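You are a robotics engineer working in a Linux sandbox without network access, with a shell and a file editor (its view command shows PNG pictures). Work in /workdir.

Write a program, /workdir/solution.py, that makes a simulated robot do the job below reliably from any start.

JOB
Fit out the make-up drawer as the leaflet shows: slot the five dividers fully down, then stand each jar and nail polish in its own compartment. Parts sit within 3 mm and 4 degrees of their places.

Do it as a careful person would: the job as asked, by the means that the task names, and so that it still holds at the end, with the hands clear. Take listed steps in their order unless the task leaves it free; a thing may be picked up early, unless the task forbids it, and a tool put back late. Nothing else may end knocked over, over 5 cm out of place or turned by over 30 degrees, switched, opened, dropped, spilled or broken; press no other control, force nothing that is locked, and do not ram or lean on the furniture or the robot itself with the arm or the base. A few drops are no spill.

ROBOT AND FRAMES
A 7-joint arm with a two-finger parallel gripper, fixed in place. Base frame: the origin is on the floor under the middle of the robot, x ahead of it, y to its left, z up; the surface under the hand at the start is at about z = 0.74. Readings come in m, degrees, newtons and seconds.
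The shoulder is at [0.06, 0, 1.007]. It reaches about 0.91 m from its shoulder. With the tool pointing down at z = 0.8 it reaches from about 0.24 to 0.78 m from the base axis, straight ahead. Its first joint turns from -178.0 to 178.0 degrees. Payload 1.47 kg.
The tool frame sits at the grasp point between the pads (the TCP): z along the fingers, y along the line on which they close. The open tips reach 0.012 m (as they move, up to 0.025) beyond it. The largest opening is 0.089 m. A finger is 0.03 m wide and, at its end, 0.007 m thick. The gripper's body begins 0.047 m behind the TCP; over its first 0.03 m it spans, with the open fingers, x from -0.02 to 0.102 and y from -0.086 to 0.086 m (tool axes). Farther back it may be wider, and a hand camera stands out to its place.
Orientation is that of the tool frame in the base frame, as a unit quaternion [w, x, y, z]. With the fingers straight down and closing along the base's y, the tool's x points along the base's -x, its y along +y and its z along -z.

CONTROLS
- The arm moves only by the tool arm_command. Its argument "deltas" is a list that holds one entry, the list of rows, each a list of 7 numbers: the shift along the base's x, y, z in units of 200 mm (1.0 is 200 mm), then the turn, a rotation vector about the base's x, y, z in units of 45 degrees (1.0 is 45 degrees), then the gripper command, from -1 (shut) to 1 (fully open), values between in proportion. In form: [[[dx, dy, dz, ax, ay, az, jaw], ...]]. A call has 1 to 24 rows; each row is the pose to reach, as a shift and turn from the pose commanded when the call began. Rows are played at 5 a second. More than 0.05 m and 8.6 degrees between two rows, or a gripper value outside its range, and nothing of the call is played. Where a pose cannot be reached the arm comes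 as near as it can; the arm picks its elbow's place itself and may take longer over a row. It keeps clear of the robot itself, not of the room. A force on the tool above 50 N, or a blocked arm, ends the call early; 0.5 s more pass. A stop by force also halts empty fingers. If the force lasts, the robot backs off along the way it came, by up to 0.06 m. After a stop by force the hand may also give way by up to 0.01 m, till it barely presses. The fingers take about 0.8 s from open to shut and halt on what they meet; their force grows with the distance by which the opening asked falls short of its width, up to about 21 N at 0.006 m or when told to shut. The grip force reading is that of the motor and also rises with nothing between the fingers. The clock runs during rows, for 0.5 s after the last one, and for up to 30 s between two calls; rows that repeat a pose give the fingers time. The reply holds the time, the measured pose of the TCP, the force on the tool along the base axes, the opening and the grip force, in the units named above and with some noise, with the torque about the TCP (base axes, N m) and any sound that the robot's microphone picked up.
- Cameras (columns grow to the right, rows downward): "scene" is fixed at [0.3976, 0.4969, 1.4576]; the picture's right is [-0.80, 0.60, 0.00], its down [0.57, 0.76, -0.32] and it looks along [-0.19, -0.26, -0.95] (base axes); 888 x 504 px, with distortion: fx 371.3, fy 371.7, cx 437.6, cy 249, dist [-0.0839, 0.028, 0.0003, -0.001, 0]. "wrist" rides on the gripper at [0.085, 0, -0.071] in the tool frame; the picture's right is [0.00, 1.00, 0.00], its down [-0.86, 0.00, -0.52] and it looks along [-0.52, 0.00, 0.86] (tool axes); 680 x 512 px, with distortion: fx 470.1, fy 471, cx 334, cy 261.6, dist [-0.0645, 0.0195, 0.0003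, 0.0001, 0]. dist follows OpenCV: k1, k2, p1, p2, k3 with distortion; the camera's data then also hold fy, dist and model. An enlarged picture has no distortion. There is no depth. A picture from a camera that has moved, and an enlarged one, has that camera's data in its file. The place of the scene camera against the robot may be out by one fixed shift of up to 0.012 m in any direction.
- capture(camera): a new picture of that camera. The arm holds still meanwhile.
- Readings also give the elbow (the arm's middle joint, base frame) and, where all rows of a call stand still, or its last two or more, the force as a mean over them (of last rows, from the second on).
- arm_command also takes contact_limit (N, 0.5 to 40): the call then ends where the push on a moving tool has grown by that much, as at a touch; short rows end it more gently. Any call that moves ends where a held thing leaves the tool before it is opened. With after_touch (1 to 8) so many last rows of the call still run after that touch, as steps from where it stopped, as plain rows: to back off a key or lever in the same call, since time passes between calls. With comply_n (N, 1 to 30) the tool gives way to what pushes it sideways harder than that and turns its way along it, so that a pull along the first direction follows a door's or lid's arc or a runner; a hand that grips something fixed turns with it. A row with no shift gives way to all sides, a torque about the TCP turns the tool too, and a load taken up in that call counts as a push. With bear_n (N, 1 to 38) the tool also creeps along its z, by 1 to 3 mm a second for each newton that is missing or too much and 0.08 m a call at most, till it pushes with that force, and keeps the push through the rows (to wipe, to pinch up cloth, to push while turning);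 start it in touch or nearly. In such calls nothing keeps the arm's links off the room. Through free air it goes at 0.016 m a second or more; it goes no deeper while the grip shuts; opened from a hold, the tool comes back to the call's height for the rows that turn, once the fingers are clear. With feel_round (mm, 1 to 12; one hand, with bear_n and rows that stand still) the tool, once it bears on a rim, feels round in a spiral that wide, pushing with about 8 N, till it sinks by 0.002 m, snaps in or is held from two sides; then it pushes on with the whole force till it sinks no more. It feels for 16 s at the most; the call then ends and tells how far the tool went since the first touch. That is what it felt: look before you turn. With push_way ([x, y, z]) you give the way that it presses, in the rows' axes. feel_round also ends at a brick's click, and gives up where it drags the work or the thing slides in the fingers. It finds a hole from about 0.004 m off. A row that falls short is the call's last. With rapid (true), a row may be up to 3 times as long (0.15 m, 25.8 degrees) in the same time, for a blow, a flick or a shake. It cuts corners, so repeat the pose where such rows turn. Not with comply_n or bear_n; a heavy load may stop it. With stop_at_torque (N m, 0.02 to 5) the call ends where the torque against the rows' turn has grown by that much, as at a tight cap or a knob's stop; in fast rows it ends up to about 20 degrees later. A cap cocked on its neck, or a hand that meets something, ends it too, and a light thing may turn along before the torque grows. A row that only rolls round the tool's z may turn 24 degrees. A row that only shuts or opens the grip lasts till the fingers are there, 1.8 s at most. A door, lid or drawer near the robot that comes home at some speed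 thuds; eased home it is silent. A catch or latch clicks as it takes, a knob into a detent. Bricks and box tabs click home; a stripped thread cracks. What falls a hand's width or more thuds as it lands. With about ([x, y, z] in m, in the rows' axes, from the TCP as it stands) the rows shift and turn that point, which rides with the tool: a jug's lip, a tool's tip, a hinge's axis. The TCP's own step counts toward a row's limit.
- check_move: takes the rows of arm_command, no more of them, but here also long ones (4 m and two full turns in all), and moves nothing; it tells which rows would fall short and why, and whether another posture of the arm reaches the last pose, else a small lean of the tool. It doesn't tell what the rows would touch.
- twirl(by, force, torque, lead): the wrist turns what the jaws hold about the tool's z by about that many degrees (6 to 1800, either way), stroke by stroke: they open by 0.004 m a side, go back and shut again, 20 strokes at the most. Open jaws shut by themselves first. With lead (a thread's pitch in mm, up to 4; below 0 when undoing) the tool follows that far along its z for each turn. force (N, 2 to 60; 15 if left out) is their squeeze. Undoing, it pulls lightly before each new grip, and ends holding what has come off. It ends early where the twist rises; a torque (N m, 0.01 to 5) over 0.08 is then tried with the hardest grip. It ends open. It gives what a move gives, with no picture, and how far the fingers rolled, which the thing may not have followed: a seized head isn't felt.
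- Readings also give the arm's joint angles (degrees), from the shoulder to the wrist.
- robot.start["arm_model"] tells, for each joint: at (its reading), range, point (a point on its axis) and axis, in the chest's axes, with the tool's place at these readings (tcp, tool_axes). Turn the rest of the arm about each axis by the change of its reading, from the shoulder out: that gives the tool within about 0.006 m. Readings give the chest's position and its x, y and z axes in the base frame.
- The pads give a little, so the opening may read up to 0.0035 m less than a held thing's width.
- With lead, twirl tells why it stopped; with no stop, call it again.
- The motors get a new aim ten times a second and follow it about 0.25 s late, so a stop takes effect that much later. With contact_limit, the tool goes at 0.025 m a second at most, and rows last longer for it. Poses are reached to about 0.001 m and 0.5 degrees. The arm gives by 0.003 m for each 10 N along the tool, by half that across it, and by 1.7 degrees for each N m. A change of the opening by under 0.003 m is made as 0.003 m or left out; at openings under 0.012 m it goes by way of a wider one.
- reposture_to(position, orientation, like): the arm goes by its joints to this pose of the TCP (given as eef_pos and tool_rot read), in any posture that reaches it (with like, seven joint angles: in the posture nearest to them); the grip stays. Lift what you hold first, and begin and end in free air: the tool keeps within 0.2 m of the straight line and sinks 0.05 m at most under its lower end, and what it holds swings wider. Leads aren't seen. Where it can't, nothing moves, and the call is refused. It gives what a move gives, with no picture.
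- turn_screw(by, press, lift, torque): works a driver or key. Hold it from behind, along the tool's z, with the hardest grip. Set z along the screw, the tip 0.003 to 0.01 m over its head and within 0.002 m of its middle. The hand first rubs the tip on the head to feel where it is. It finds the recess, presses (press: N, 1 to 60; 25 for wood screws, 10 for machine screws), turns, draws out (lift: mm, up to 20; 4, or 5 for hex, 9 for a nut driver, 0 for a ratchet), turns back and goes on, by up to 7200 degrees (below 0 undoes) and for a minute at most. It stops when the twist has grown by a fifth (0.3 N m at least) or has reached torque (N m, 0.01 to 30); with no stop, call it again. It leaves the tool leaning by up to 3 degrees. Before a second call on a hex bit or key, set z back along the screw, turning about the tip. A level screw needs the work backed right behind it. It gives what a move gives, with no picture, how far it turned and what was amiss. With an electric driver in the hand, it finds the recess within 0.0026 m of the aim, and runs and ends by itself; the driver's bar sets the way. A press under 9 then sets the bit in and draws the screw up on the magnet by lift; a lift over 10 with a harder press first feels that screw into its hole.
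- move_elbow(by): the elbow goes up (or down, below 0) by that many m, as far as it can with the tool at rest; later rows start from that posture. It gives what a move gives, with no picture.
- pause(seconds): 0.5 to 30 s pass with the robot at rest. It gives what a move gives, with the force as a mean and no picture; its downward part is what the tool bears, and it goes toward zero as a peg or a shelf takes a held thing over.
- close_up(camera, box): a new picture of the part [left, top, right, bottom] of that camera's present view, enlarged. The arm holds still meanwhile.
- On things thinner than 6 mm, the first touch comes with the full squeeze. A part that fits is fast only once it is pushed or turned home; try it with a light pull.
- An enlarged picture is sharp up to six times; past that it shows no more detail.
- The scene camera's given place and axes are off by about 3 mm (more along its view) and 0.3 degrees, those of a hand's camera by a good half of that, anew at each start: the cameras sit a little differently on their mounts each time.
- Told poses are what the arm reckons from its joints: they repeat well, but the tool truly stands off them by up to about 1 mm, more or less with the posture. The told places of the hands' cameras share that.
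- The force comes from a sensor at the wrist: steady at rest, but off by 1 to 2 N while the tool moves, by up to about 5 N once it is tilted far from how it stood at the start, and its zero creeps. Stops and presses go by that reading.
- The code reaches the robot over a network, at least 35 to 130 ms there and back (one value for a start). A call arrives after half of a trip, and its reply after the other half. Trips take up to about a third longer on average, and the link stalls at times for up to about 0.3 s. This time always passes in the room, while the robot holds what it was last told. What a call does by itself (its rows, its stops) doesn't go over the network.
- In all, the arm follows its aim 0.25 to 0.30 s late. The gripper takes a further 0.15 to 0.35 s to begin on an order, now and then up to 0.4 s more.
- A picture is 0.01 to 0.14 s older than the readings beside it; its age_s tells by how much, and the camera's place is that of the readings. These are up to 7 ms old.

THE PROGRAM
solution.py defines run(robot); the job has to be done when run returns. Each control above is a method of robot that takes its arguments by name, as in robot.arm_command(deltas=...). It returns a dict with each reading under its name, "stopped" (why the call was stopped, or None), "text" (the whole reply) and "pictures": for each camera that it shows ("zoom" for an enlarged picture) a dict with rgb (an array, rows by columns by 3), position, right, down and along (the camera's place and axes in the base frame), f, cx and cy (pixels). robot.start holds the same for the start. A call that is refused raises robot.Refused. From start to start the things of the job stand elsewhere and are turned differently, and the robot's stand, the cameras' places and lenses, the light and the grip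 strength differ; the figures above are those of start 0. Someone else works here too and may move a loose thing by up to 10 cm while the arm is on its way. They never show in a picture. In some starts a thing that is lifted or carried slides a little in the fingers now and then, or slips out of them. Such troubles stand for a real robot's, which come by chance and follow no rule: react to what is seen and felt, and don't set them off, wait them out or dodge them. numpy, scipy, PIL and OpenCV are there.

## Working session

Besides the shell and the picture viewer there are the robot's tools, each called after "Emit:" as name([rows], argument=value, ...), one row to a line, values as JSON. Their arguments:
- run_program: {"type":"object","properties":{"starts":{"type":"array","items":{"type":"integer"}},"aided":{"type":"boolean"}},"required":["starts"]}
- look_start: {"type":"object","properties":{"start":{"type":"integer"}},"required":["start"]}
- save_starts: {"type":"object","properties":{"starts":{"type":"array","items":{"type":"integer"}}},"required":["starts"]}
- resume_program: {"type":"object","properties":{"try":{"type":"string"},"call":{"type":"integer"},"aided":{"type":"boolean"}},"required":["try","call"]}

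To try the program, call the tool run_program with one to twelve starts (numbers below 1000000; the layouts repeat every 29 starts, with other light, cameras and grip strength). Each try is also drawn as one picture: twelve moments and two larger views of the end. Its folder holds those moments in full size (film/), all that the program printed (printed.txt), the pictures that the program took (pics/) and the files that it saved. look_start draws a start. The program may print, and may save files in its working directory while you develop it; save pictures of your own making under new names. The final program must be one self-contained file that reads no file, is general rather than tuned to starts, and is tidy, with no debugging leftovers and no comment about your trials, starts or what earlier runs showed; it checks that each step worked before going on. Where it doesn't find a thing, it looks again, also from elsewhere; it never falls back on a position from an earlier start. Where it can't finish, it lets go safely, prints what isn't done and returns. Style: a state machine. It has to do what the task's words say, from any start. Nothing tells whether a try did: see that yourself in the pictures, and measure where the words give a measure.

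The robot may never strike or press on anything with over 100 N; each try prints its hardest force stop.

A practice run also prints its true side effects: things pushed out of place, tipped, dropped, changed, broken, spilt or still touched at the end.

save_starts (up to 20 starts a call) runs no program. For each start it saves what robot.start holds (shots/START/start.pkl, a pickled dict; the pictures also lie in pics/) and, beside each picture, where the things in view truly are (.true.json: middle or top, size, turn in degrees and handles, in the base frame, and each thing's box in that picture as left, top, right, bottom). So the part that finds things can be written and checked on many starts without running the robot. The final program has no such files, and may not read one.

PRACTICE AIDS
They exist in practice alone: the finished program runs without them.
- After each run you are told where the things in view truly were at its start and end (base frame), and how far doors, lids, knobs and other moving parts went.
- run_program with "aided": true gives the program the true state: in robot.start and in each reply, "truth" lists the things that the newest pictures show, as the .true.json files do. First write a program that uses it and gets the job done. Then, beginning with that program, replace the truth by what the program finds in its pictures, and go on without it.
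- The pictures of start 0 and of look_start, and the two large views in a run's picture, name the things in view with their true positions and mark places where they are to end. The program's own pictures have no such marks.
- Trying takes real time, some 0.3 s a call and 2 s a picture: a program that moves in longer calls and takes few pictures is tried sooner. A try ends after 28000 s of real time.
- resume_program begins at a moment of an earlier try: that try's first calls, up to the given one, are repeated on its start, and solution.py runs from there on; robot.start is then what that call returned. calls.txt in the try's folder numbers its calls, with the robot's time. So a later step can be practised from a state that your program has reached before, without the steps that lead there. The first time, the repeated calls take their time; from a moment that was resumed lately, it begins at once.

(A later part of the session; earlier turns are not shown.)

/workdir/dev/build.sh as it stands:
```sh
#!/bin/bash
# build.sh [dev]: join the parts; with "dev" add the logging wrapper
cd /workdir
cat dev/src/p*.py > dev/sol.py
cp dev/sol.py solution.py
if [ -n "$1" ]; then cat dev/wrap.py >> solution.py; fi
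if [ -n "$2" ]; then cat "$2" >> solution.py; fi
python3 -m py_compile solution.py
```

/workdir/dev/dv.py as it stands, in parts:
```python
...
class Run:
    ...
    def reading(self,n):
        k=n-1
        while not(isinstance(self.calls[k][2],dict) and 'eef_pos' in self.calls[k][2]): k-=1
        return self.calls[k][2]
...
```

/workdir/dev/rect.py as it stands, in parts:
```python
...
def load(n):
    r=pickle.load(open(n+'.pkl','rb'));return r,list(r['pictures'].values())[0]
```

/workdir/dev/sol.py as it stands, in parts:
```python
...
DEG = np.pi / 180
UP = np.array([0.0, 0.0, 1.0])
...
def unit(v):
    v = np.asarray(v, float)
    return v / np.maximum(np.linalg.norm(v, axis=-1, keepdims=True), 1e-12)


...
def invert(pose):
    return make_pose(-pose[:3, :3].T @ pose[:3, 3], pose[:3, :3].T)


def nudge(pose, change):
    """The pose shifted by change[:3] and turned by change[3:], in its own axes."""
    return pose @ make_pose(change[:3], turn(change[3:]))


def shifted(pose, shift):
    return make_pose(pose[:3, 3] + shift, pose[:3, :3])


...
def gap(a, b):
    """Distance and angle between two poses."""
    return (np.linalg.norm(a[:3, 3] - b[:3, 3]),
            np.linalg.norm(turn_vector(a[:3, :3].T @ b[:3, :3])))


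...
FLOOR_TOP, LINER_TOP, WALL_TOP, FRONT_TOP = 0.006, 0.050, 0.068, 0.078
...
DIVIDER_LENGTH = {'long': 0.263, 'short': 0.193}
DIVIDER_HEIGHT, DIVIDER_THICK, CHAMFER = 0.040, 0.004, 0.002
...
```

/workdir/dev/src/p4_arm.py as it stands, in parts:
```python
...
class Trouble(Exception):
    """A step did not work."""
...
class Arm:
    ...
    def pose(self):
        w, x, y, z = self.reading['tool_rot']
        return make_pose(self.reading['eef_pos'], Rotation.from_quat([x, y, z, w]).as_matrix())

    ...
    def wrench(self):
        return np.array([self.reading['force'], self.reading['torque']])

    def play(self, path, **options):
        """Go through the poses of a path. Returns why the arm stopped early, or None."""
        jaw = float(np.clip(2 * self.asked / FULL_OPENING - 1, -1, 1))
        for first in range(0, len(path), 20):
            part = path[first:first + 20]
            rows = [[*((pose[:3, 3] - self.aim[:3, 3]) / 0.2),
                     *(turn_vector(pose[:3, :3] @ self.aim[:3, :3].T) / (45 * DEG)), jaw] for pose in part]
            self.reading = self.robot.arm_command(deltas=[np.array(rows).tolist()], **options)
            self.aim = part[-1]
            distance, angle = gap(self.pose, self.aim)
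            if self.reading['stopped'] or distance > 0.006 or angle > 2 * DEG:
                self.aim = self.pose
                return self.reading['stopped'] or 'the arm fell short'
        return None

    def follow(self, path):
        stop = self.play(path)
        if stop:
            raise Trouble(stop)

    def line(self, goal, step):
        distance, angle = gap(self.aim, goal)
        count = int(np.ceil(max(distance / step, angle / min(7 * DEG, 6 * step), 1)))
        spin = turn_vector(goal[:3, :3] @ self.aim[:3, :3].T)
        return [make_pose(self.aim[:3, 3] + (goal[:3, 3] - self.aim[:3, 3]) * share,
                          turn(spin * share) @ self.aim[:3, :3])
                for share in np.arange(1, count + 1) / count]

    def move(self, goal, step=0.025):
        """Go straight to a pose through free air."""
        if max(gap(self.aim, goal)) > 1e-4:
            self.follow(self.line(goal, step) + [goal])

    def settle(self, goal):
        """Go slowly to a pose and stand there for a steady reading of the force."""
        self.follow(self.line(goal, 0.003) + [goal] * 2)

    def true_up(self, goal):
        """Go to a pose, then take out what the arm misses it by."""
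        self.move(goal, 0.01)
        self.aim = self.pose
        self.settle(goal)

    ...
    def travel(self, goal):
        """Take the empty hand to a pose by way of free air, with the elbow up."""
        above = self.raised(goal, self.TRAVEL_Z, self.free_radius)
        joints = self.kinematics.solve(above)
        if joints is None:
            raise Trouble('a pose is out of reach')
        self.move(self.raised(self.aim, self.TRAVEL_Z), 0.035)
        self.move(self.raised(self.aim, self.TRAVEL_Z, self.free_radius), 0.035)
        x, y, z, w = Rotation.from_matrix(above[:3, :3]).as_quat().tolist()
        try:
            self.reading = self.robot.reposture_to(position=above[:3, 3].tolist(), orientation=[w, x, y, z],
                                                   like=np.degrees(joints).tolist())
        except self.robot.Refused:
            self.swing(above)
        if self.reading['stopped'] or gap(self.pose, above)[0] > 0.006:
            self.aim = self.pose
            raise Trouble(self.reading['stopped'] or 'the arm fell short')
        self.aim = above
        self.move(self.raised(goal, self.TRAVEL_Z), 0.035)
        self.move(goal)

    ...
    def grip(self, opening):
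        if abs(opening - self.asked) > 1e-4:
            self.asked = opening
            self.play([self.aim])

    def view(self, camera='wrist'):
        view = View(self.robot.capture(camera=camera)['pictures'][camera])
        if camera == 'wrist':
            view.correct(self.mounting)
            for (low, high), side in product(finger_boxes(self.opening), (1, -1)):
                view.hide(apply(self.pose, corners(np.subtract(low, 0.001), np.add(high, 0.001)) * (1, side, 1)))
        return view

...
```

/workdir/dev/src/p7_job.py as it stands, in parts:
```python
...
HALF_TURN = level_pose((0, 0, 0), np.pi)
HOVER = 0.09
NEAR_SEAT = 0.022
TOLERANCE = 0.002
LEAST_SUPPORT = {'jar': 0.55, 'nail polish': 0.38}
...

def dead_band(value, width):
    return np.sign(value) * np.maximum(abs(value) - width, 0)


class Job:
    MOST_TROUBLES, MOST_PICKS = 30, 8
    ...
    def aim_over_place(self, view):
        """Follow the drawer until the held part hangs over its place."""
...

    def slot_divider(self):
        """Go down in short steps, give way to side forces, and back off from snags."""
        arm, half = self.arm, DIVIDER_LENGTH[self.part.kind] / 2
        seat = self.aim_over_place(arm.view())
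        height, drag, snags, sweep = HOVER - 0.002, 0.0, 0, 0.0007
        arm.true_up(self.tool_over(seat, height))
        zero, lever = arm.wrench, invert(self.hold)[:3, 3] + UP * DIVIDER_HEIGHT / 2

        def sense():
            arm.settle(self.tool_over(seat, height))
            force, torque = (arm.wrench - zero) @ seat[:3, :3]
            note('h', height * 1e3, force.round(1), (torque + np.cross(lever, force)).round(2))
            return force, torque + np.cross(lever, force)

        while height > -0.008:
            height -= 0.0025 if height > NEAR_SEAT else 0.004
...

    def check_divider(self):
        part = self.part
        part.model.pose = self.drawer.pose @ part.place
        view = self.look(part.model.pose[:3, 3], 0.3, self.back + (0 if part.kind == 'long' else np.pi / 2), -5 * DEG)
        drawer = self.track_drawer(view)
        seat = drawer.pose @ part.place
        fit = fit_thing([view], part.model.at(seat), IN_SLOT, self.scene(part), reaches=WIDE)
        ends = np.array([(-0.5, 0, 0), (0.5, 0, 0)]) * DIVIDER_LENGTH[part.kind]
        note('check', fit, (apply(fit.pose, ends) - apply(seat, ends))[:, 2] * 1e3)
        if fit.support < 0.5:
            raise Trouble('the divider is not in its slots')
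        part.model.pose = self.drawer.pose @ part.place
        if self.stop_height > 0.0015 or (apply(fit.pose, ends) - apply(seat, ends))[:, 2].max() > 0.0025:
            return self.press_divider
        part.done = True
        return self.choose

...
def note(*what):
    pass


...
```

```bash
cd /workdir; python3 - <<'E'
import pickle,numpy as np
s,c=pickle.load(open('/workdir/runs/013_start7/calls.pkl','rb'))
for n in (73,74,75,76,77,78):
    name,kw,r=c[n-1]
    print(n,name,{k:(np.round(v[0],3).tolist() if k=='deltas' else v) for k,v in kw.items()} if n!=78 else '', r['eef_pos'],r['force'],r['stopped'],r['gripper_width'])
E
sed -n 20,60p runs/013_start9/log.txt; grep -n "\] drawer" runs/013_start9/log.txt | cut -c1-90 | head -30
```

```text
73 arm_command {'deltas': [[0.0, 0.0, -0.01, 0.0, 0.0, 0.0, -1.0], [0.0, 0.0, -0.02, 0.0, 0.0, 0.0, -1.0], [0.0, 0.0, -0.02, 0.0, 0.0, 0.0, -1.0], [0.0, 0.0, -0.02, 0.0, 0.0, 0.0, -1.0]]} [0.4797, 0.2605, 0.8007] [0.1, 0.0, -0.7] None 0.004
74 arm_command {'deltas': [[0.0, 0.0, -0.01, 0.0, 0.0, 0.0, -1.0], [0.0, 0.0, -0.02, 0.0, 0.0, 0.0, -1.0], [0.0, 0.0, -0.02, 0.0, 0.0, 0.0, -1.0], [0.0, 0.0, -0.02, 0.0, 0.0, 0.0, -1.0]]} [0.48, 0.2607, 0.7991] [-2.0, -1.5, 5.0] None 0.004
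75 arm_command {'deltas': [[-0.001, -0.001, -0.01, 0.0, 0.0, 0.0, -1.0], [-0.003, -0.002, -0.02, 0.0, 0.0, 0.0, -1.0], [-0.003, -0.002, -0.02, 0.0, 0.0, 0.0, -1.0], [-0.003, -0.002, -0.02, 0.0, 0.0, 0.0, -1.0]]} [0.48, 0.2607, 0.799] [-4.4, -2.5, 12.8] None 0.004
76 arm_command {'deltas': [[0.0, 0.0, 0.072, 0.0, 0.0, 0.0, -1.0], [0.0, 0.0, 0.144, 0.0, 0.0, 0.0, -1.0], [0.0, 0.0, 0.216, 0.0, 0.0, 0.0, -1.0], [0.0, 0.0, 0.289, 0.0, 0.0, 0.0, -1.0], [0.0, 0.0, 0.361, 0.0, 0.0, 0.0, -1.0], [0.0, 0.0, 0.433, 0.0, 0.0, 0.0, -1.0], [0.0, 0.0, 0.505, 0.0, 0.0, 0.0, -1.0], [0.0, 0.0, 0.505, 0.0, 0.0, 0.0, -1.0]]} [0.4794, 0.2592, 0.8935] [0.1, -0.1, -0.5] None 0.004
77 arm_command {'deltas': [[0.0, 0.0, 0.033, 0.0, 0.0, 0.0, -1.0], [0.0, 0.0, 0.033, 0.0, 0.0, 0.0, -1.0]]} [0.4795, 0.2595, 0.8995] [0.0, -0.1, -0.5] None 0.004
78 arm_command  [0.3678, 0.4457, 0.8995] [0.2, -0.1, -0.8] None 0.004
[23] divider Fit([ 53.7 724.  769.6] yaw 44.99 tilt 0.01 sup 1.00 n 82 sig [0.2  0.09 0.32 0.19 0.1  0.06])
[23] == pick_divider long divider
[23] lean 4
[30] hover Fit([ 53.4 724.4 769.4] yaw 45.06 tilt 0.02 sup 0.98 n 51 sig [0.19 0.07 0.49 0.18 0.1  0.05])
[32] gripped R([ 52.4 723.6 794. ] F[-0.1, -0.3, 0.4] T[0.02, 0.08, 0.02] w3.9 ff25.7 )
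[34] == carry_divider long divider
[37] == slot_divider long divider
[38] drawer Fit([299.4 510.5 749.2] yaw -44.96 tilt 0.00 sup 0.87 n 52 sig [0.09 0.19 0.36 0.1  0.08 0.05])
[41] h 85.5 [ 0.2 -0.2  0. ] [ 0.04  0.03 -0.01]
[42] h 83 [-0.  -0.1  0.1] [ 0.03  0.01 -0.01]
[43] h 80.5 [-0.  -0.3  0.2] [ 0.06  0.   -0.01]
[44] h 78 [-0.1 -0.2  0.2] [ 0.05 -0.02 -0.01]
[45] h 75.5 [-0.1 -0.1  0.2] [ 0.03 -0.02 -0.01]
[46] h 73 [-0.1 -0.2  0.2] [ 0.04 -0.01 -0.01]
[47] h 70.5 [0.  0.  0.1] [ 0.    0.   -0.01]
[48] h 68 [0.  0.  0.4] [0.01 0.01 0.  ]
[49] h 65.5 [-0.1 -0.1  0.2] [ 0.02 -0.01 -0.01]
[50] h 63 [-0.1 -0.1  0.1] [ 0.03 -0.02 -0.02]
[51] h 60.5 [-0.  -0.3  0. ] [ 0.05 -0.01  0.  ]
[52] h 58 [-0.  -0.1  0.3] [ 0.02  0.   -0.01]
[53] h 55.5 [-0.1 -0.2  0.2] [ 0.04 -0.01  0.  ]
[54] h 53 [ 0.1 -0.2  0.4] [ 0.04  0.01 -0.01]
[55] h 50.5 [-0.1 -0.1  0.1] [ 0.03 -0.03 -0.02]
[56] h 48 [-0.1  0.   0.1] [-0.   -0.03 -0.01]
[57] h 45.5 [-0.1 -0.1  0.3] [ 0.03 -0.03 -0.02]
[58] h 43 [-0.1  0.   0.3] [ 0.01 -0.03 -0.01]
[59] h 40.5 [-0.2 -0.1  0.9] [ 0.08  0.04 -0.04]
[60] h 38 [0.  0.1 0.1] [ 0.04 -0.01 -0.05]
[61] h 35.5 [0.  0.  0.2] [ 0.04 -0.03 -0.04]
[62] h 33 [ 0.1 -0.   0.3] [ 0.06  0.04 -0.04]
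[63] h 30.5 [0.  0.  0.2] [ 0.04  0.01 -0.03]
[64] h 28 [-0.2  0.1  0.3] [ 0.02 -0.03 -0.01]
[65] h 25.5 [ 0.1 -0.1  0.4] [ 0.06  0.02 -0.03]
[66] h 23 [-0.1 -0.1  0.4] [ 0.05 -0.02 -0.02]
[67] h 20.5 [-0.1 -0.1  0.4] [ 0.03 -0.02 -0.03]
[68] h 16.5 [ 0.1 -0.1  0.1] [ 0.04 -0.   -0.03]
[69] h 12.5 [-0.1  0.1  0.3] [ 0.03 -0.02 -0.03]
[70] h 8.5 [-0.2  0.1  0.4] [ 0.02 -0.02 -0.04]
[71] h 4.5 [-0.  -0.1  0.5] [ 0.06  0.01 -0.02]
[72] h 0.5 [-0.  -0.1  0.3] [ 0.06 -0.01 -0.01]
[73] h -3.5 [-1.1  3.   6.2] [-0.05 -0.06 -0.05]
4:[4] drawer Fit([302.  510.4 746.7] yaw -45.14 tilt 0.12 sup 0.95 n 188 sig [0.08 0.14 0.
6:[6] drawer Fit([301.9 511.4 747.4] yaw -45.12 tilt 0.27 sup 0.97 n 198 sig [0.09 0.14 0.
7:[8] drawer Fit([299.3 512.5 745.9] yaw -45.16 tilt 0.09 sup 0.83 n 113 sig [0.1  0.07 0.
8:[10] drawer Fit([298.5 508.1 746.1] yaw -45.13 tilt 0.13 sup 0.79 n 108 sig [0.11 0.07 0
9:[12] drawer Fit([301.1 509.8 745.8] yaw -45.14 tilt 0.06 sup 0.81 n 207 sig [0.06 0.06 0
11:[12] drawer Fit([298.9 510.1 748.8] yaw -44.99 tilt 0.03 sup 0.81 n 207 sig [0.06 0.05 
27:[38] drawer Fit([299.4 510.5 749.2] yaw -44.96 tilt 0.00 sup 0.87 n 52 sig [0.09 0.19 0
73:[100] drawer Fit([299.3 510.2 749.2] yaw -44.94 tilt 0.01 sup 0.85 n 51 sig [0.1  0.19 
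119:[161] drawer Fit([299.6 510.6 749.3] yaw -44.93 tilt 0.00 sup 0.88 n 53 sig [0.09 0.19
168:[225] drawer Fit([299.5 510.2 749.4] yaw -44.96 tilt 0.01 sup 0.87 n 52 sig [0.09 0.19
204:[267] drawer Fit([299.  510.3 748.9] yaw -44.88 tilt 0.04 sup 0.73 n 73 sig [0.08 0.08
214:[283] drawer Fit([299.5 510.4 748.4] yaw -44.99 tilt 0.15 sup 0.83 n 101 sig [0.09 0.0
266:[350] drawer Fit([299.6 510.  748.3] yaw -45.03 tilt 0.15 sup 0.85 n 104 sig [0.09 0.0
366:[465] drawer Fit([297.8 504.4 748.3] yaw -45.81 tilt 0.15 sup 0.84 n 98 sig [0.09 0.04
466:[580] drawer Fit([293.4 493.3 748.6] yaw -46.17 tilt 0.10 sup 0.86 n 89 sig [0.11 0.05
467:[582] drawer Fit([293.3 493.7 748.6] yaw -46.14 tilt 0.08 sup 0.81 n 86 sig [0.09 0.05
563:[693] drawer Fit([292.7 493.  748.5] yaw -45.94 tilt 0.10 sup 0.85 n 92 sig [0.08 0.05
650:[795] drawer Fit([290.6 490.8 748.5] yaw -45.91 tilt 0.10 sup 0.84 n 90 sig [0.09 0.05
```

```bash
cd /workdir; sed -n 205,216p runs/013_start9/log.txt | cut -c1-150; sed -n 262,366p runs/013_start9/log.txt | cut -c1-120 | awk 'NR<6 || NR>14'
```

```text
[267] check Fit([276.8 487.6 774.3] yaw 135.11 tilt 0.07 sup 0.89 n 49 sig [0.1  0.23 0.32 0.19 0.18 0.1 ]) [-0.553  -0.6054]
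[267] == find_divider long divider
[269] divider Fit([ 75.2 700.3 769.5] yaw 45.24 tilt 0.01 sup 1.00 n 82 sig [0.19 0.09 0.31 0.19 0.1  0.06])
[269] == pick_divider long divider
[269] lean 0
[275] hover Fit([ 76.7 698.8 768.9] yaw 45.01 tilt 0.07 sup 1.00 n 27 sig [0.19 0.08 0.49 0.19 0.1  0.05])
[277] gripped R([ 75.6 700.2 794.3] F[0.8, -0.4, 0.1] T[0.0, 0.02, 0.03] w3.9 ff26.4 )
[279] == carry_divider long divider
[282] == slot_divider long divider
[283] drawer Fit([299.5 510.4 748.4] yaw -44.99 tilt 0.15 sup 0.83 n 101 sig [0.09 0.04 0.07 0.07 0.05 0.03])
[286] h 85.5 [-0.  -0.1  0. ] [ 0.01 -0.01  0.  ]
[287] h 83 [-0.2 -0.2 -0.1] [ 0.03 -0.04  0.01]
[342] hover Fit([ 76.7 701.3 769.2] yaw 45.97 tilt 0.01 sup 0.74 n 40 sig [0.2  0.07 0.5  0.19 0.1  0.04])
[344] gripped R([ 76.9 701.2 793.5] F[-1.4, 0.4, 0.2] T[0.06, 0.02, -0.1] w3.9 ff25.6 )
[346] == carry_divider long divider
[349] == slot_divider long divider
[350] drawer Fit([299.6 510.  748.3] yaw -45.03 tilt 0.15 sup 0.85 n 104 sig [0.09 0.04 0.07 0.07 0.05 0.03])
[362] h 63 [ 0.  -0.1  0.1] [ 0.03  0.   -0.01]
[363] h 60.5 [ 0.2 -0.1  0.2] [0.   0.05 0.  ]
[364] h 58 [ 0.  -0.1  0.1] [0.04 0.01 0.  ]
[365] h 55.5 [ 0.  -0.1  0. ] [ 0.03  0.01 -0.01]
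[366] h 53 [0.1 0.  0.1] [0.01 0.03 0.  ]
[367] h 50.5 [-0.1  0.1  0.2] [-0.01  0.    0.  ]
[368] h 48 [0.1 0.1 0.2] [-0.01  0.02  0.01]
[369] h 45.5 [ 0.1 -0.1  0.1] [0.02 0.02 0.  ]
[370] h 43 [-0.1 -0.   0.2] [-0.01 -0.01 -0.01]
[371] h 40.5 [-2.5  0.3  2.7] [-0.01 -0.34 -0.01]
[372] h 43.5 [0.3 0.1 0.1] [-0.03  0.06 -0.01]
[372] SNAG 0 [-0.799   0.0396]
[374] h 41 [-0.4  0.2  0. ] [-0.04  0.01  0.  ]
[375] h 38.5 [-0.3  0.1  0.4] [-0.03 -0.01  0.  ]
[376] h 36 [-0.1  0.8  1.2] [-0.05  0.01 -0.02]
[377] h 39 [0.1 0.1 0.1] [-0.01  0.02  0.  ]
[377] SNAG 0 [-0.1572  0.7844]
[379] h 36.5 [0.7 0.  0. ] [-0.04  0.07  0.01]
[380] h 34 [0.4 0.1 2.5] [-0.03  0.12  0.  ]
[381] h 37 [ 0.4  0.1 -1.8] [-0.03  0.07  0.  ]
[381] SNAG 1.8 [0. 0.]
[383] h 34.5 [ 0.2 -0.5  2.2] [ 0.01  0.09 -0.02]
[384] h 32 [ 1.1 -0.5  3.7] [-0.02  0.2  -0.01]
[385] h 35 [ 0.7 -0.7 -1.2] [ 0.    0.16 -0.01]
[385] SNAG 1.2 [ 0.1683 -0.    ]
[387] h 32.5 [0.1 0.7 2.5] [-0.03  0.13  0.  ]
[388] h 35.5 [ 0.7 -0.6 -1.2] [-0.02  0.13  0.  ]
[388] SNAG 1.2 [-0.3252  0.7309]
[390] h 33 [ 1.8 -1.4  1.5] [-0.01  0.17  0.01]
[391] h 30.5 [0.9 0.6 4.5] [-0.05  0.22  0.01]
[392] h 33.5 [ 1.2 -0.8 -1.2] [-0.01  0.22  0.02]
[392] SNAG 1.2 [-0.1572  0.7844]
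[394] h 31 [ 1.8 -0.9  3. ] [-0.01  0.23  0.02]
[395] h 34 [ 2.6 -3.2 -1.1] [0.02 0.27 0.03]
[395] SNAG 1.1 [-0.2812  0.7489]
[397] h 31.5 [ 1.9 -1.9  1.6] [0.01 0.21 0.07]
[398] h 29 [ 1.9 -0.9  3.3] [-0.04  0.3   0.12]
[399] h 32 [ 1.1 -1.1 -1.2] [-0.02  0.21  0.13]
[399] SNAG 1.2 [0.7718 0.2106]
[401] h 29.5 [-2.3 -0.8  1.6] [-0.04  0.05  0.15]
[402] h 27 [-2.9  0.5  4.5] [-0.02 -0.    0.13]
[403] h 30 [-1.9 -1.6  0.5] [0.02 0.03 0.07]
[403] SNAG 0 [-0.3362  0.7259]
[405] h 27.5 [-1.4 -2.2  2.4] [0.01 0.06 0.1 ]
[406] h 30.5 [-0.6 -3.2 -1.2] [-0.01  0.08  0.12]
[406] SNAG 1.2 [-0.4622  0.653 ]
[408] h 28 [-0.  -1.6  3. ] [-0.02  0.13  0.12]
[409] h 31 [ 0.8 -3.7 -0.8] [0.03 0.13 0.16]
[409] SNAG 0.8 [-0.2933  0.7443]
[411] h 28.5 [-0.3 -0.6  2.7] [-0.01  0.09  0.2 ]
[412] h 31.5 [ 0.6 -2.2 -1.9] [0.01 0.08 0.23]
[412] SNAG 1.9 [-0.3892  0.6989]
[414] h 29 [ 1.4 -2.1  1.4] [0.   0.11 0.22]
[415] h 26.5 [1.6 0.5 3.5] [-0.03  0.12  0.06]
[416] h 29.5 [ 1.5 -2.1 -1.6] [0.01 0.07 0.04]
[416] SNAG 1.6 [0.0311 0.7994]
[418] h 27 [0.4 0.1 2.9] [-0.01  0.07  0.05]
[419] h 30 [ 0.8 -1.5 -3.3] [0.01 0.08 0.04]
[419] SNAG 3.3 [-0.1605  0.7837]
[421] h 27.5 [0.1 0.6 2.2] [-0.01  0.09  0.04]
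[422] h 25 [-0.1 -0.8  4.3] [-0.01  0.15  0.04]
[423] h 28 [ 0.7 -2.7  0.6] [0.02 0.17 0.03]
[423] SNAG 0 [-0.2929  0.7445]
[425] h 25.5 [ 0.2 -1.6  3.3] [0.01 0.16 0.04]
[426] h 28.5 [ 0.8 -3.7 -0.9] [0.04 0.18 0.06]
[426] SNAG 0.9 [-0.2279  0.7669]
[428] h 26 [-0.  -2.4  3.4] [0.04 0.13 0.09]
[429] h 29 [ 0.5 -3.5 -0.5] [0.04 0.09 0.1 ]
[429] SNAG 0.5 [-0.3295  0.729 ]
[431] h 26.5 [ 1.2 -2.4  2.1] [0.05 0.19 0.11]
[432] h 29.5 [ 1.2 -2.8 -1.2] [0.06 0.12 0.12]
[432] SNAG 1.2 [ 0.2226 -0.5761]
[434] h 27 [ 0.2 -0.2  2.5] [-0.    0.11  0.14]
[435] h 30 [ 0.6 -1.4 -3.2] [0.01 0.09 0.14]
[435] SNAG 3.2 [-0.2705  0.7529]
[437] h 27.5 [-0.2  0.5  2. ] [-0.    0.05  0.04]
[438] h 25 [0.2 0.6 4.7] [-0.01  0.05  0.05]
[439] h 28 [ 1.3 -2.1  0.5] [0.04 0.05 0.03]
[439] SNAG 0 [-0.3228  0.732 ]
[441] h 25.5 [ 1.  -1.   3.5] [0.02 0.06 0.02]
[441] TROUBLE slot_divider the divider does not go in
[441] == recover long divider
[448] == find_divider long divider
[451] divider Fit([ 81.  701.8 769.1] yaw 45.96 tilt 0.00 sup 0.99 n 82 sig [0.33 0.1  0.5  0.19 0.1  0.06])
[451] == pick_divider long divider
[451] lean 0
[457] hover Fit([ 81.  701.9 769.4] yaw 46.00 tilt 0.03 sup 0.98 n 53 sig [0.2  0.08 0.49 0.19 0.1  0.05])
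[459] gripped R([ 81.2 702.  793.8] F[-0.4, 0.0, 0.3] T[-0.01, -0.03, 0.0] w3.9 ff25.8 )
[461] == carry_divider long divider
[464] == slot_divider long divider
[465] drawer Fit([297.8 504.4 748.3] yaw -45.81 tilt 0.15 sup 0.84 n 98 sig [0.09 0.04 0.07 0.08 0.05 0.03])
```

```bash
cd /workdir; python3 - <<'E'
p='/workdir/dev/src/p4_arm.py'
s=open(p).read()
old=s[s.index("            self.aim = part[-1]\n"):s.index("    def line(self")]
new='''            self.aim = part[-1]
            if self.reading['stopped']:
                self.aim = self.pose
                return self.reading['stopped']
        return None

    def stands_at(self, pose):
        distance, angle = gap(self.pose, pose)
        return distance < 0.004 and angle < 2 * DEG

    def follow(self, path):
        """Go through free air, and make sure of the arrival."""
        stop = self.play(path)
        if not stop and not self.stands_at(path[-1]):
            self.aim = self.pose
            if np.linalg.norm(self.wrench[0]) < 6:
                stop = self.play(self.line(path[-1], 0.02) + [path[-1]])
        if stop or not self.stands_at(path[-1]):
            self.aim = self.pose
            raise Trouble(stop or 'the arm fell short')

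'''
s=s.replace(old,new)
s=s.replace('''        self.follow(self.line(goal, 0.003) + [goal] * 2)
''','''        stop = self.play(self.line(goal, 0.003) + [goal] * 2)
        if stop:
            raise Trouble(stop)
''')
s=s.replace("if self.reading['stopped'] or gap(self.pose, above)[0] > 0.006:","if self.reading['stopped'] or not self.stands_at(above):")
open(p,'w').write(s)

p='/workdir/dev/src/p7_job.py'
s=open(p).read()
old=s[s.index("    def slot_divider(self):"):s.index("    def check_divider(self):")]
new='''    def slot_divider(self):
        seat = self.aim_over_place(self.arm.view())
        self.stop_height = Slotting(self.arm, self.hold, seat, DIVIDER_LENGTH[self.part.kind]).lower()
        self.arm.grip(0.014)
        self.arm.move(shifted(self.arm.aim, UP * 0.06))
        return self.check_divider

'''
s=s.replace(old,new)
s=s.replace('''def dead_band(value, width):
    return np.sign(value) * np.maximum(abs(value) - width, 0)


''','')
s=s.replace("HOVER = 0.09\nNEAR_SEAT = 0.022\n","")
open(p,'w').write(s)
E
cat > dev/src/p6_slot.py <<'E'


# ---------------------------------------------------------------- feeling a divider into its slots

HOVER = 0.09


def dead_band(value, width):
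    return np.sign(value) * np.maximum(abs(value) - width, 0)


class Slotting:
    """Lowers a held divider in short steps, giving way to side forces and backing off from snags."""
    NEAR_SEAT, MOST_SNAGS = 0.022, 16

    def __init__(self, arm, hold, seat, length):
        self.arm, self.grasp, self.seat, self.half = arm, invert(hold), seat, length / 2
        self.height, self.drag, self.sweep, self.zero = HOVER - 0.002, 0.0, 0.0007, None

    @property
    def tool(self):
        return shifted(self.seat @ self.grasp, UP * self.height)

    def sense(self, rise):
        """Rise or sink, then read force and torque at the middle of the divider's lower edge."""
        self.height += rise
        self.arm.settle(self.tool)
        force, torque = (self.arm.wrench - self.zero) @ self.seat[:3, :3]
        torque += np.cross(self.grasp[:3, 3] + UP * DIVIDER_HEIGHT / 2, force)
        note('h', self.height * 1e3, force.round(1), torque.round(2))
        return force, torque

    def comply(self, force, torque):
        give = np.clip(0.0003 * dead_band(force[:2], 0.5), -0.0012, 0.0012)
        self.seat = nudge(self.seat, [*give, 0, 0, 0, 0.0003 * dead_band(torque[2], 0.05) / self.half ** 2])

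    def clear_snag(self, force, torque):
        """Lift a little. Drag on the way up means that it is wedged; else the push tells where to go."""
        eased, eased_torque = self.sense(0.003)
        self.drag, push = max(0.0, -eased[2]), force - eased
        if self.drag > 0.6:
            mean_torque = (torque + eased_torque) / 2
            self.comply((force + eased) / 2, mean_torque)
            change = [0, 0, 0, 0, 0.5 * DEG * np.sign(dead_band(mean_torque[1], 0.04)), 0]
        else:
            # The arm gives slantwise, so a flat touch by itself pushes the tool toward the shoulder.
            outward = unit(self.seat[:3, 3] * (1, 1, 0)) @ self.seat[:3, :2]
            shift = 0.0008 * np.sign(dead_band(push[:2] + 0.25 * push[2] * outward, max(0.45, 0.35 * push[2])))
            away = np.sign(dead_band(torque[1] - eased_torque[1], 0.06))
            if self.height > LINER_TOP + 0.003 and away:
                shift[0] = away * (0.0008 if shift[0] * away > 0 else 0.0015)
            elif not shift.any() and push[2] > 1.8:
                shift[1], self.sweep = self.sweep, -self.sweep - 0.0007 * np.sign(self.sweep)
            elif not shift.any():
                self.drag = push[2]
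            change = [*shift, 0, 0, 0, 0]
        note('SNAG', self.drag, np.array(change))
        self.seat = nudge(self.seat, change)
        self.arm.settle(self.tool)

    def lower(self):
        """Go down to the floor. Returns how far over its seat the divider seems to have stopped."""
        self.arm.true_up(self.tool)
        self.zero, snags, first = self.arm.wrench, 0, self.seat
        while self.height > -0.012 and snags < self.MOST_SNAGS and gap(self.seat, first)[0] < 0.008:
            force, torque = self.sense(-0.0025 if self.height > self.NEAR_SEAT else -0.0035)
            if self.height > self.NEAR_SEAT and force[2] > self.drag + 0.9:
                snags += 1
                self.clear_snag(force, torque)
            elif force[2] > 7:
                self.height = self.arm.pose[2, 3] - (self.seat @ self.grasp)[2, 3]
                self.arm.settle(self.tool)
                note('seated', self.height * 1e3, snags, (invert(first) @ self.seat)[:3, 3] * 1e3)
                return self.height
            else:
                self.comply(force, torque)
        raise Trouble('the divider does not go in')
E
dev/build.sh dev
```

```text
(no output)
```

Emit:
run_program(starts=[0,7,9], aided=true)

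```text
start 0: the program ran to its end; ended at 799 s after 562 calls; force stops 0; side effects: none; picture: runs/014_start0/film.png
truly, at the start (base frame, m): make-up drawer middle [0.214, 0.509, 0.788], turned -47.0 degrees; long divider middle [-0.016, 0.74, 0.769], turned 43.0 degrees; long divider middle [0.008, 0.715, 0.769], turned 43.0 degrees; short divider middle [0.031, 0.69, 0.769], turned 43.0 degrees; short divider middle [0.054, 0.665, 0.769], turned 43.0 degrees; short divider middle [0.077, 0.64, 0.769], turned 43.0 degrees; pink jar middle [0.479, 0.303, 0.777], turned 40.0 degrees; blue jar middle [0.154, 0.311, 0.777], turned -79.0 degrees; yellow jar middle [0.296, 0.149, 0.777], turned 49.0 degrees; red nail polish middle [0.391, 0.39, 0.779], turned 173.0 degrees; purple nail polish middle [0.566, 0.465, 0.758], turned -48.0 degrees; teal nail polish middle [0.341, 0.311, 0.779], turned 175.0 degrees; green work board middle [0.207, 0.502, 0.751], turned -47.0 degrees
truly, at the end (base frame, m): make-up drawer middle [0.214, 0.51, 0.788], turned -47.0 degrees; long divider middle [0.2, 0.496, 0.775], turned 133.0 degrees; long divider middle [0.246, 0.54, 0.775], turned 133.0 degrees; short divider middle [0.178, 0.565, 0.775], turned 43.0 degrees; short divider middle [0.223, 0.518, 0.775], turned 43.0 degrees; short divider middle [0.267, 0.47, 0.775], turned 43.0 degrees; pink jar middle [0.202, 0.634, 0.783], turned 98.0 degrees; blue jar middle [0.246, 0.584, 0.783], turned -81.0 degrees; yellow jar middle [0.337, 0.491, 0.783], turned 15.0 degrees; red nail polish middle [0.391, 0.39, 0.779], turned 173.0 degrees; purple nail polish middle [0.566, 0.465, 0.758], turned -48.0 degrees; teal nail polish middle [0.243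, 0.403, 0.785], turned 174.0 degrees; purple t-shirt middle [-0.126, 0.874, 0.773], its own corners (two of the hem, then the upper outer ends) [[-0.07, 0.85, 0.741], [-0.139, 0.852, 0.741], [-0.193, 0.956, 0.744], [-0.12, 0.92, 0.741]], the middle of its top edge [-0.114, 0.904, 0.802], 18% lying open
CRASH        ~~~~^^^
  File "solution.py", line 1757, in _fmt
    return 'Fit(%s yaw %.2f tilt %.2f sup %.2f n %d sig %s)' % ((x.pose[:3, 3] * 1e3).round(1), yaw_of(x.pose) / DEG, tilt_of(x.pose) / DEG, x.support, x.count, np.r_[x.sigma[:3] * 1e3, x.sigma[3:] / DEG].round(2))
                                                                 ~~~~~~^^^^^^^
TypeError: 'NoneType' object is not subscriptable

start 7: the program ran to its end; ended at 1633 s after 539 calls; force stops 0; side effects: none; picture: runs/014_start7/film.png
truly, at the start (base frame, m): make-up drawer middle [0.498, 0.262, 0.788], turned -89.0 degrees; long divider middle [0.485, 0.587, 0.769], turned 1.0 degrees; long divider middle [0.486, 0.553, 0.769], turned 1.0 degrees; short divider middle [0.486, 0.519, 0.769], turned 1.0 degrees; short divider middle [0.486, 0.485, 0.769], turned 1.0 degrees; short divider middle [0.487, 0.451, 0.769], turned 1.0 degrees; pink jar middle [0.622, -0.03, 0.777], turned 158.0 degrees; blue jar middle [0.55, -0.036, 0.777], turned 84.0 degrees; yellow jar middle [0.397, -0.033, 0.777], turned 165.0 degrees; red nail polish middle [0.512, 0.03, 0.779], turned 125.0 degrees; purple nail polish middle [0.603, 0.065, 0.779], turned 136.0 degrees; teal nail polish middle [0.442, 0.068, 0.779], turned -8.0 degrees
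truly, at the end (base frame, m): make-up drawer middle [0.498, 0.262, 0.788], turned -89.0 degrees; long divider middle [0.479, 0.262, 0.775], turned 91.0 degrees; long divider middle [0.543, 0.262, 0.775], turned 91.0 degrees; short divider middle [0.51, 0.326, 0.775], turned 1.0 degrees; short divider middle [0.511, 0.262, 0.775], turned 1.0 degrees; short divider middle [0.512, 0.197, 0.775], turned 1.0 degrees; pink jar middle [0.574, 0.36, 0.783], turned -156.0 degrees; blue jar middle [0.55, -0.036, 0.777], turned 84.0 degrees; yellow jar middle [0.577, 0.164, 0.783], turned 122.0 degrees; red nail polish middle [0.512, 0.03, 0.779], turned 125.0 degrees; purple nail polish middle [0.603, 0.065, 0.779], turned 136.0 degrees; teal nail polish middle [0.442, 0.068, 0.779], turned -8.0 degrees; green work board middle [0.488, 0.262, 0.751], turned -89.0 degrees; drawer leaflet middle [0.819, 0.313, 0.873], turned -92.0 degrees
Not done: yellow jar, blue jar, teal nail polish, purple nail polish, red nail polish - there is no way to take it

start 9: the program ran to its end; ended at 758 s after 533 calls; force stops 0; side effects: none; picture: runs/014_start9/film.png
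truly, at the start (base frame, m): make-up drawer middle [0.29, 0.502, 0.788], turned -45.0 degrees; long divider middle [0.053, 0.725, 0.769], turned 45.0 degrees; long divider middle [0.077, 0.701, 0.769], turned 45.0 degrees; short divider middle [0.101, 0.677, 0.769], turned 45.0 degrees; short divider middle [0.125, 0.653, 0.769], turned 45.0 degrees; short divider middle [0.149, 0.629, 0.769], turned 45.0 degrees; pink jar middle [0.675, 0.318, 0.764], turned -130.0 degrees; blue jar middle [0.376, 0.126, 0.774], turned 141.0 degrees; yellow jar middle [0.474, 0.199, 0.777], turned -37.0 degrees; red nail polish middle [0.421, 0.317, 0.779], turned 73.0 degrees; purple nail polish middle [0.561, 0.41, 0.779], turned 130.0 degrees; teal nail polish middle [0.461, 0.362, 0.779], turned 29.0 degrees; green work board middle [0.283, 0.495, 0.751], turned -45.0 degrees
truly, at the end (base frame, m): make-up drawer middle [0.29, 0.502, 0.788], turned -45.0 degrees; long divider middle [0.276, 0.488, 0.775], turned 135.0 degrees; long divider middle [0.321, 0.534, 0.775], turned 135.0 degrees; short divider middle [0.253, 0.557, 0.775], turned 45.0 degrees; short divider middle [0.299, 0.511, 0.775], turned 45.0 degrees; short divider middle [0.344, 0.465, 0.775], turned 45.0 degrees; pink jar middle [0.531, 0.317, 0.773], turned -169.0 degrees; blue jar middle [0.376, 0.126, 0.773], turned 142.0 degrees; yellow jar middle [0.474, 0.199, 0.777], turned -37.0 degrees; red nail polish middle [0.421, 0.317, 0.779], turned 73.0 degrees; purple nail polish middle [0.561, 0.41, 0.779], turned 130.0 degrees; teal nail polish middle [0.461, 0.362, 0.779], turned 29.0 degrees; folded teal t-shirt middle [0.666, 0.125, 0.771], turned -44.0 degrees; folded teal t-shirt middle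 [0.669, 0.134, 0.75], turned -46.0 degrees; chest leaflet middle [0.876, 0.437, 0.873], turned -45.0 degrees; green work board middle [0.283, 0.495, 0.751], turned -45.0 degrees
Not done: pink jar, yellow jar, blue jar, teal nail polish, purple nail polish, red nail polish -
```

```bash
cd /workdir; cat > dev/lg.sh <<'E'
#!/bin/bash
# lg.sh dir [pattern to start from] [lines]
grep -vE "^\[[0-9]+\] h " runs/$1/log.txt | sed -E 's/ sig \[[^]]*\]//; s/ +/ /g; s/stopped in row ([0-9]+): the force.*/STOP \1/' | awk -v p="${2:-.}" '$0~p{f=1} f' | head -${3:-60} | cut -c1-${4:-190}
E
chmod +x dev/lg.sh; for s in 0 7 9; do grep -E "seated|check |pressed|TROUBLE (slot|check_d|press|pick_d)" runs/014_start$s/log.txt | sed -E 's/Fit\(.*sup/sup/; s/ sig \[[^]]*\]//' | tr '\n' ';'; echo; done; dev/lg.sh 014_start0 survey_items 75
```

```text
[109] seated -1.176 10 [-1.4715e+00  3.6450e-01  1.0000e-04];[115] check sup 0.93 n 52) [-0.7111 -0.0892];[176] seated -0.7119 2 [-0.1971  0.5737  0.    ];[182] check sup 0.91 n 50) [0.077  0.1977];[240] seated -0.4718 1 [-1.4833 -0.3224  0.    ];[246] check sup 0.64 n 16) [-7.0677  0.4134];[319] seated -0.06078 6 [-0.1814 -1.9264 -0.0026];[325] check sup 0.88 n 22) [ 0.4638 -0.4229];[382] seated 0.5282 1 [-0.8146 -0.9702  0.    ];[388] check sup 0.72 n 18) [-0.3311 -1.3699];
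[83] seated -0.6119 2 [1.3981 0.9628 0.    ];[89] check sup 0.96 n 52) [0.0853 0.7948];[149] seated 0.1282 1 [0.8 0.  0. ];[156] check sup 1.00 n 54) [-0.3212  0.1392];[218] seated 0.1282 1 [-0.8311  0.      0.    ];[225] check sup 0.76 n 19) [-5.6257  1.8775];[282] seated -0.07176 0 [0. 0. 0.];[288] check sup 0.96 n 23) [ 0.104  -0.0752];[345] seated 0.5282 1 [-0.5396  0.      0.    ];[351] check sup 0.76 n 19) [-6.273   0.4226];
[76] seated -0.3119 0 [-0.1284  0.5065  0.    ];[82] check sup 0.89 n 49) [ 0.1884 -0.1248];[135] seated 0.1282 0 [-0.0835  0.      0.    ];[141] check sup 1.00 n 56) [-0.2311 -1.1813];[194] seated 0.3282 0 [0. 0. 0.];[200] check sup 0.64 n 16) [-6.3033  1.3471];[253] seated 0.02824 0 [0.7552 0.6098 0.    ];[259] check sup 0.64 n 16) [-6.948   1.2746];[318] seated 0.5282 2 [-1.3279  0.2519  0.    ];[324] check sup 0.64 n 16) [ 0.1601 -0.4965];
[388] == survey_items pink jar
[392] drawer Fit([222.4 518.5 749.4] yaw -46.73 tilt 0.04 sup 0.66 n 172)
[392] locate pink jar Fit([478.8 303.8 751.6] yaw -0.01 tilt 1.74 sup 0.95 n 90)
[392] locate yellow jar Fit([296.1 148.9 748.9] yaw 0.00 tilt 2.03 sup 0.82 n 86)
[392] locate blue jar Fit([153.4 311. 744.8] yaw -0.01 tilt 1.41 sup 0.89 n 67)
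[392] locate teal nail polish Fit([339.6 311.8 748.9] yaw 0.01 tilt 2.37 sup 0.77 n 123)
[392] locate purple nail polish Fit([539.4 445.3 758.4] yaw -137.40 tilt 88.95 sup 0.53 n 60)
[392] locate red nail polish Fit([389.7 392.4 746. ] yaw 0.04 tilt 3.06 sup 0.74 n 116)
[392] == find_item pink jar
[396] locate pink jar Fit([478. 302.1 748.7] yaw -0.01 tilt 1.46 sup 0.88 n 106)
[396] == plan_move pink jar
[396] move True P([477.9 302.8 748.8] yaw 30.00 tilt 0.4) P([201.8 633. 755. ] yaw 88.27 tilt 0.0) 0.071 [-7.5 0. 68.7264] 0
[396] == pick_item pink jar
[400] hover Fit([477.4 302.5 747.8] yaw 30.00 tilt 0.20 sup 0.88 n 53)
[400] refined P([477.8 302.5 748.6] yaw 29.99 tilt 0.6)
[404] gripped R([471.7 299.4 817.9] F[-0.4, -0.9, 2.9] T[0.07, 0.01, 0.01] w48.4 ff20.9 )
[408] == set_item pink jar
[409] in hand Fit([200.9 633.5 843.8] yaw 88.05 tilt 1.72 sup 0.85 n 39) [ 0.39 0.78 -1.52 -0.16 -1.64 -0. ]
[409] drawer Fit([222.6 518.3 748.6] yaw -46.78 tilt 0.11 sup 0.88 n 131)
[413] set P([202.1 633. 754.3] yaw 88.54 tilt 0.3) [-0.0057 0.1466 -0.6732] R([203.1 627.5 824.8] F[0.0, -1.1, 0.4] T[0.19, 0.0, 0.0] w48.4 ff20.6 STOP 9
[415] == check_item pink jar
[420] drawer Fit([222.2 518.2 748.4] yaw -46.73 tilt 0.03 sup 0.63 n 107)
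[420] placed pink jar Fit([201.1 634.1 756. ] yaw 88.27 tilt 0.04 sup 0.58 n 35) [-0.0014 0.0006 0.001 ]
[420] == find_item yellow jar
[425] locate yellow jar Fit([295.6 149.2 748.9] yaw 0.00 tilt 1.04 sup 0.84 n 101)
[425] == plan_move yellow jar
[425] move True P([295.2 149.2 748.8] yaw 30.00 tilt 0.4) P([335.3 490.7 755. ] yaw -1.73 tilt 0.0) 0.071 [-7.5 0. 68.7264] 0
[425] == pick_item yellow jar
[429] hover Fit([295.4 149.8 751.1] yaw 30.00 tilt 0.58 sup 0.68 n 41)
[429] refined P([295.2 149.2 748.7] yaw 29.99 tilt 0.6)
[433] gripped R([288.4 145.5 817.4] F[0.1, -0.4, 0.1] T[0.09, 0.03, 0.01] w48.7 ff20.6 )
[436] == set_item yellow jar
[437] in hand Fit([333.1 491.1 843.3] yaw -2.17 tilt 2.01 sup 0.70 n 32) [-2.21 0.3 -1.53 -0.3 -1.89 0. ]
[437] drawer Fit([222.2 518.2 748.7] yaw -46.71 tilt 0.06 sup 0.83 n 118)
[441] set P([335.5 490.6 754. ] yaw -1.60 tilt 0.3) [ 0.2332 -0.1871 -1.0012] R([332.9 489.8 824.4] F[-0.1, -0.3, 0.3] T[0.12, -0.08, 0.01] w48.7 ff20.7 STOP 8
[443] == check_item yellow jar
[448] drawer Fit([222. 517.6 748.7] yaw -46.70 tilt 0.15 sup 0.70 n 112)
[448] placed yellow jar Fit([337.8 490.1 757. ] yaw -1.70 tilt 0.09 sup 0.70 n 42) [0.0019 0.0019 0.002 ]
[448] == find_item yellow jar
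[453] locate yellow jar Fit([337.1 493.7 756.2] yaw -1.56 tilt 4.30 sup 0.79 n 56)
[453] == plan_move yellow jar
[453] move True P([337.8 490.8 755.9] yaw -0.00 tilt 0.1) P([335.1 490.2 755. ] yaw -1.70 tilt 0.0) 0.054 [-11.0216 0. 66.7797] 12
[453] == pick_item yellow jar
[457] hover Fit([338.4 490.4 757.2] yaw -0.00 tilt 0.11 sup 0.67 n 40)
[457] refined P([337.8 490.6 756.1] yaw -0.01 tilt 0.2)
[461] gripped R([326.2 490.2 823. ] F[-0.3, -0.5, 0.2] T[0.09, -0.03, 0.05] w48.7 ff21.4 )
[464] == set_item yellow jar
[465] in hand Fit([334.1 490.6 843.1] yaw -1.52 tilt 0.73 sup 0.77 n 33) [-0.2 0.31 -2.42 0.39 -0.75 0. ]
[465] drawer Fit([222.2 517.9 749. ] yaw -46.72 tilt 0.15 sup 0.84 n 172)
[469] set P([335.5 491.7 754.1] yaw -1.97 tilt 0.3) [ 0.1597 1.1986 -0.8587] R([325.7 491.9 823.5] F[-0.6, -0.9, 1.0] T[0.13, -0.05, 0.03] w48.7 ff20.7 STOP 8
[471] == check_item yellow jar
[476] drawer Fit([221.9 517.7 748.9] yaw -46.64 tilt 0.17 sup 0.76 n 121)
[476] placed yellow jar Fit([336.3 490.6 757.6] yaw -1.64 tilt 0.08 sup 0.75 n 45) [0.0007 0.001 0.0026]
[476] == find_item blue jar
[481] locate blue jar Fit([153.2 312. 748.4] yaw 0.01 tilt 1.28 sup 0.81 n 97)
[481] == plan_move blue jar
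[481] move True P([153.6 311.7 748.5] yaw 75.00 tilt 0.5) P([245.8 584.9 755. ] yaw 73.36 tilt 0.0) 0.071 [-7.5 0. 65.7264] 0
[481] == pick_item blue jar
[485] hover Fit([153.9 311.6 751. ] yaw 75.00 tilt 0.43 sup 0.75 n 45)
[485] refined P([153.7 311.7 748.4] yaw 75.01 tilt 0.6)
[489] gripped R([152.3 303.9 813.5] F[-0.7, -1.4, 0.3] T[0.1, -0.01, 0.03] w48.7 ff21.0 )
[492] == set_item blue jar
[493] in hand Fit([244.8 583. 843.6] yaw 73.49 tilt 0.11 sup 0.50 n 22) [-2.11 0.45 -0.79 -0.17 0.25 -0. ]
[493] drawer Fit([222.4 518.2 748.5] yaw -46.71 tilt 0.05 sup 0.96 n 66)
[497] set P([247.1 585. 754.4] yaw 73.01 tilt 0.6) [ 0.772 -0.338 -0.5556] R([244.4 578.3 820.2] F[-0.2, -0.5, 0.5] T[0.13, 0.0, 0.03] w48.7 ff20.6 STOP 8
[499] == check_item blue jar
[504] drawer Fit([221.7 518. 748.5] yaw -46.72 tilt 0.04 sup 0.69 n 117)
[504] placed blue jar Fit([244.5 585.3 753.6] yaw 73.28 tilt 0.36 sup 0.80 n 48) [-0.0008 -0.0008 -0.0014]
[504] == find_item teal nail polish
[512] locate teal nail polish Fit([339.4 310.7 747.3] yaw -0.00 tilt 2.12 sup 0.63 n 95)
[512] == plan_move teal nail polish
[512] move True P([340.3 310.9 747. ] yaw 45.00 tilt 0.2) P([242.3 403.5 755. ] yaw 43.28 tilt 0.0) 0.0374 [ 0. 0. 61.988] 0
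[512] == pick_item teal nail polish
[517] hover Fit([339.1 309.7 746.9] yaw 45.00 tilt 0.26 sup 0.62 n 46)
[517] refined P([339.9 310.2 749.2] yaw 45.00 tilt 0.9)
```

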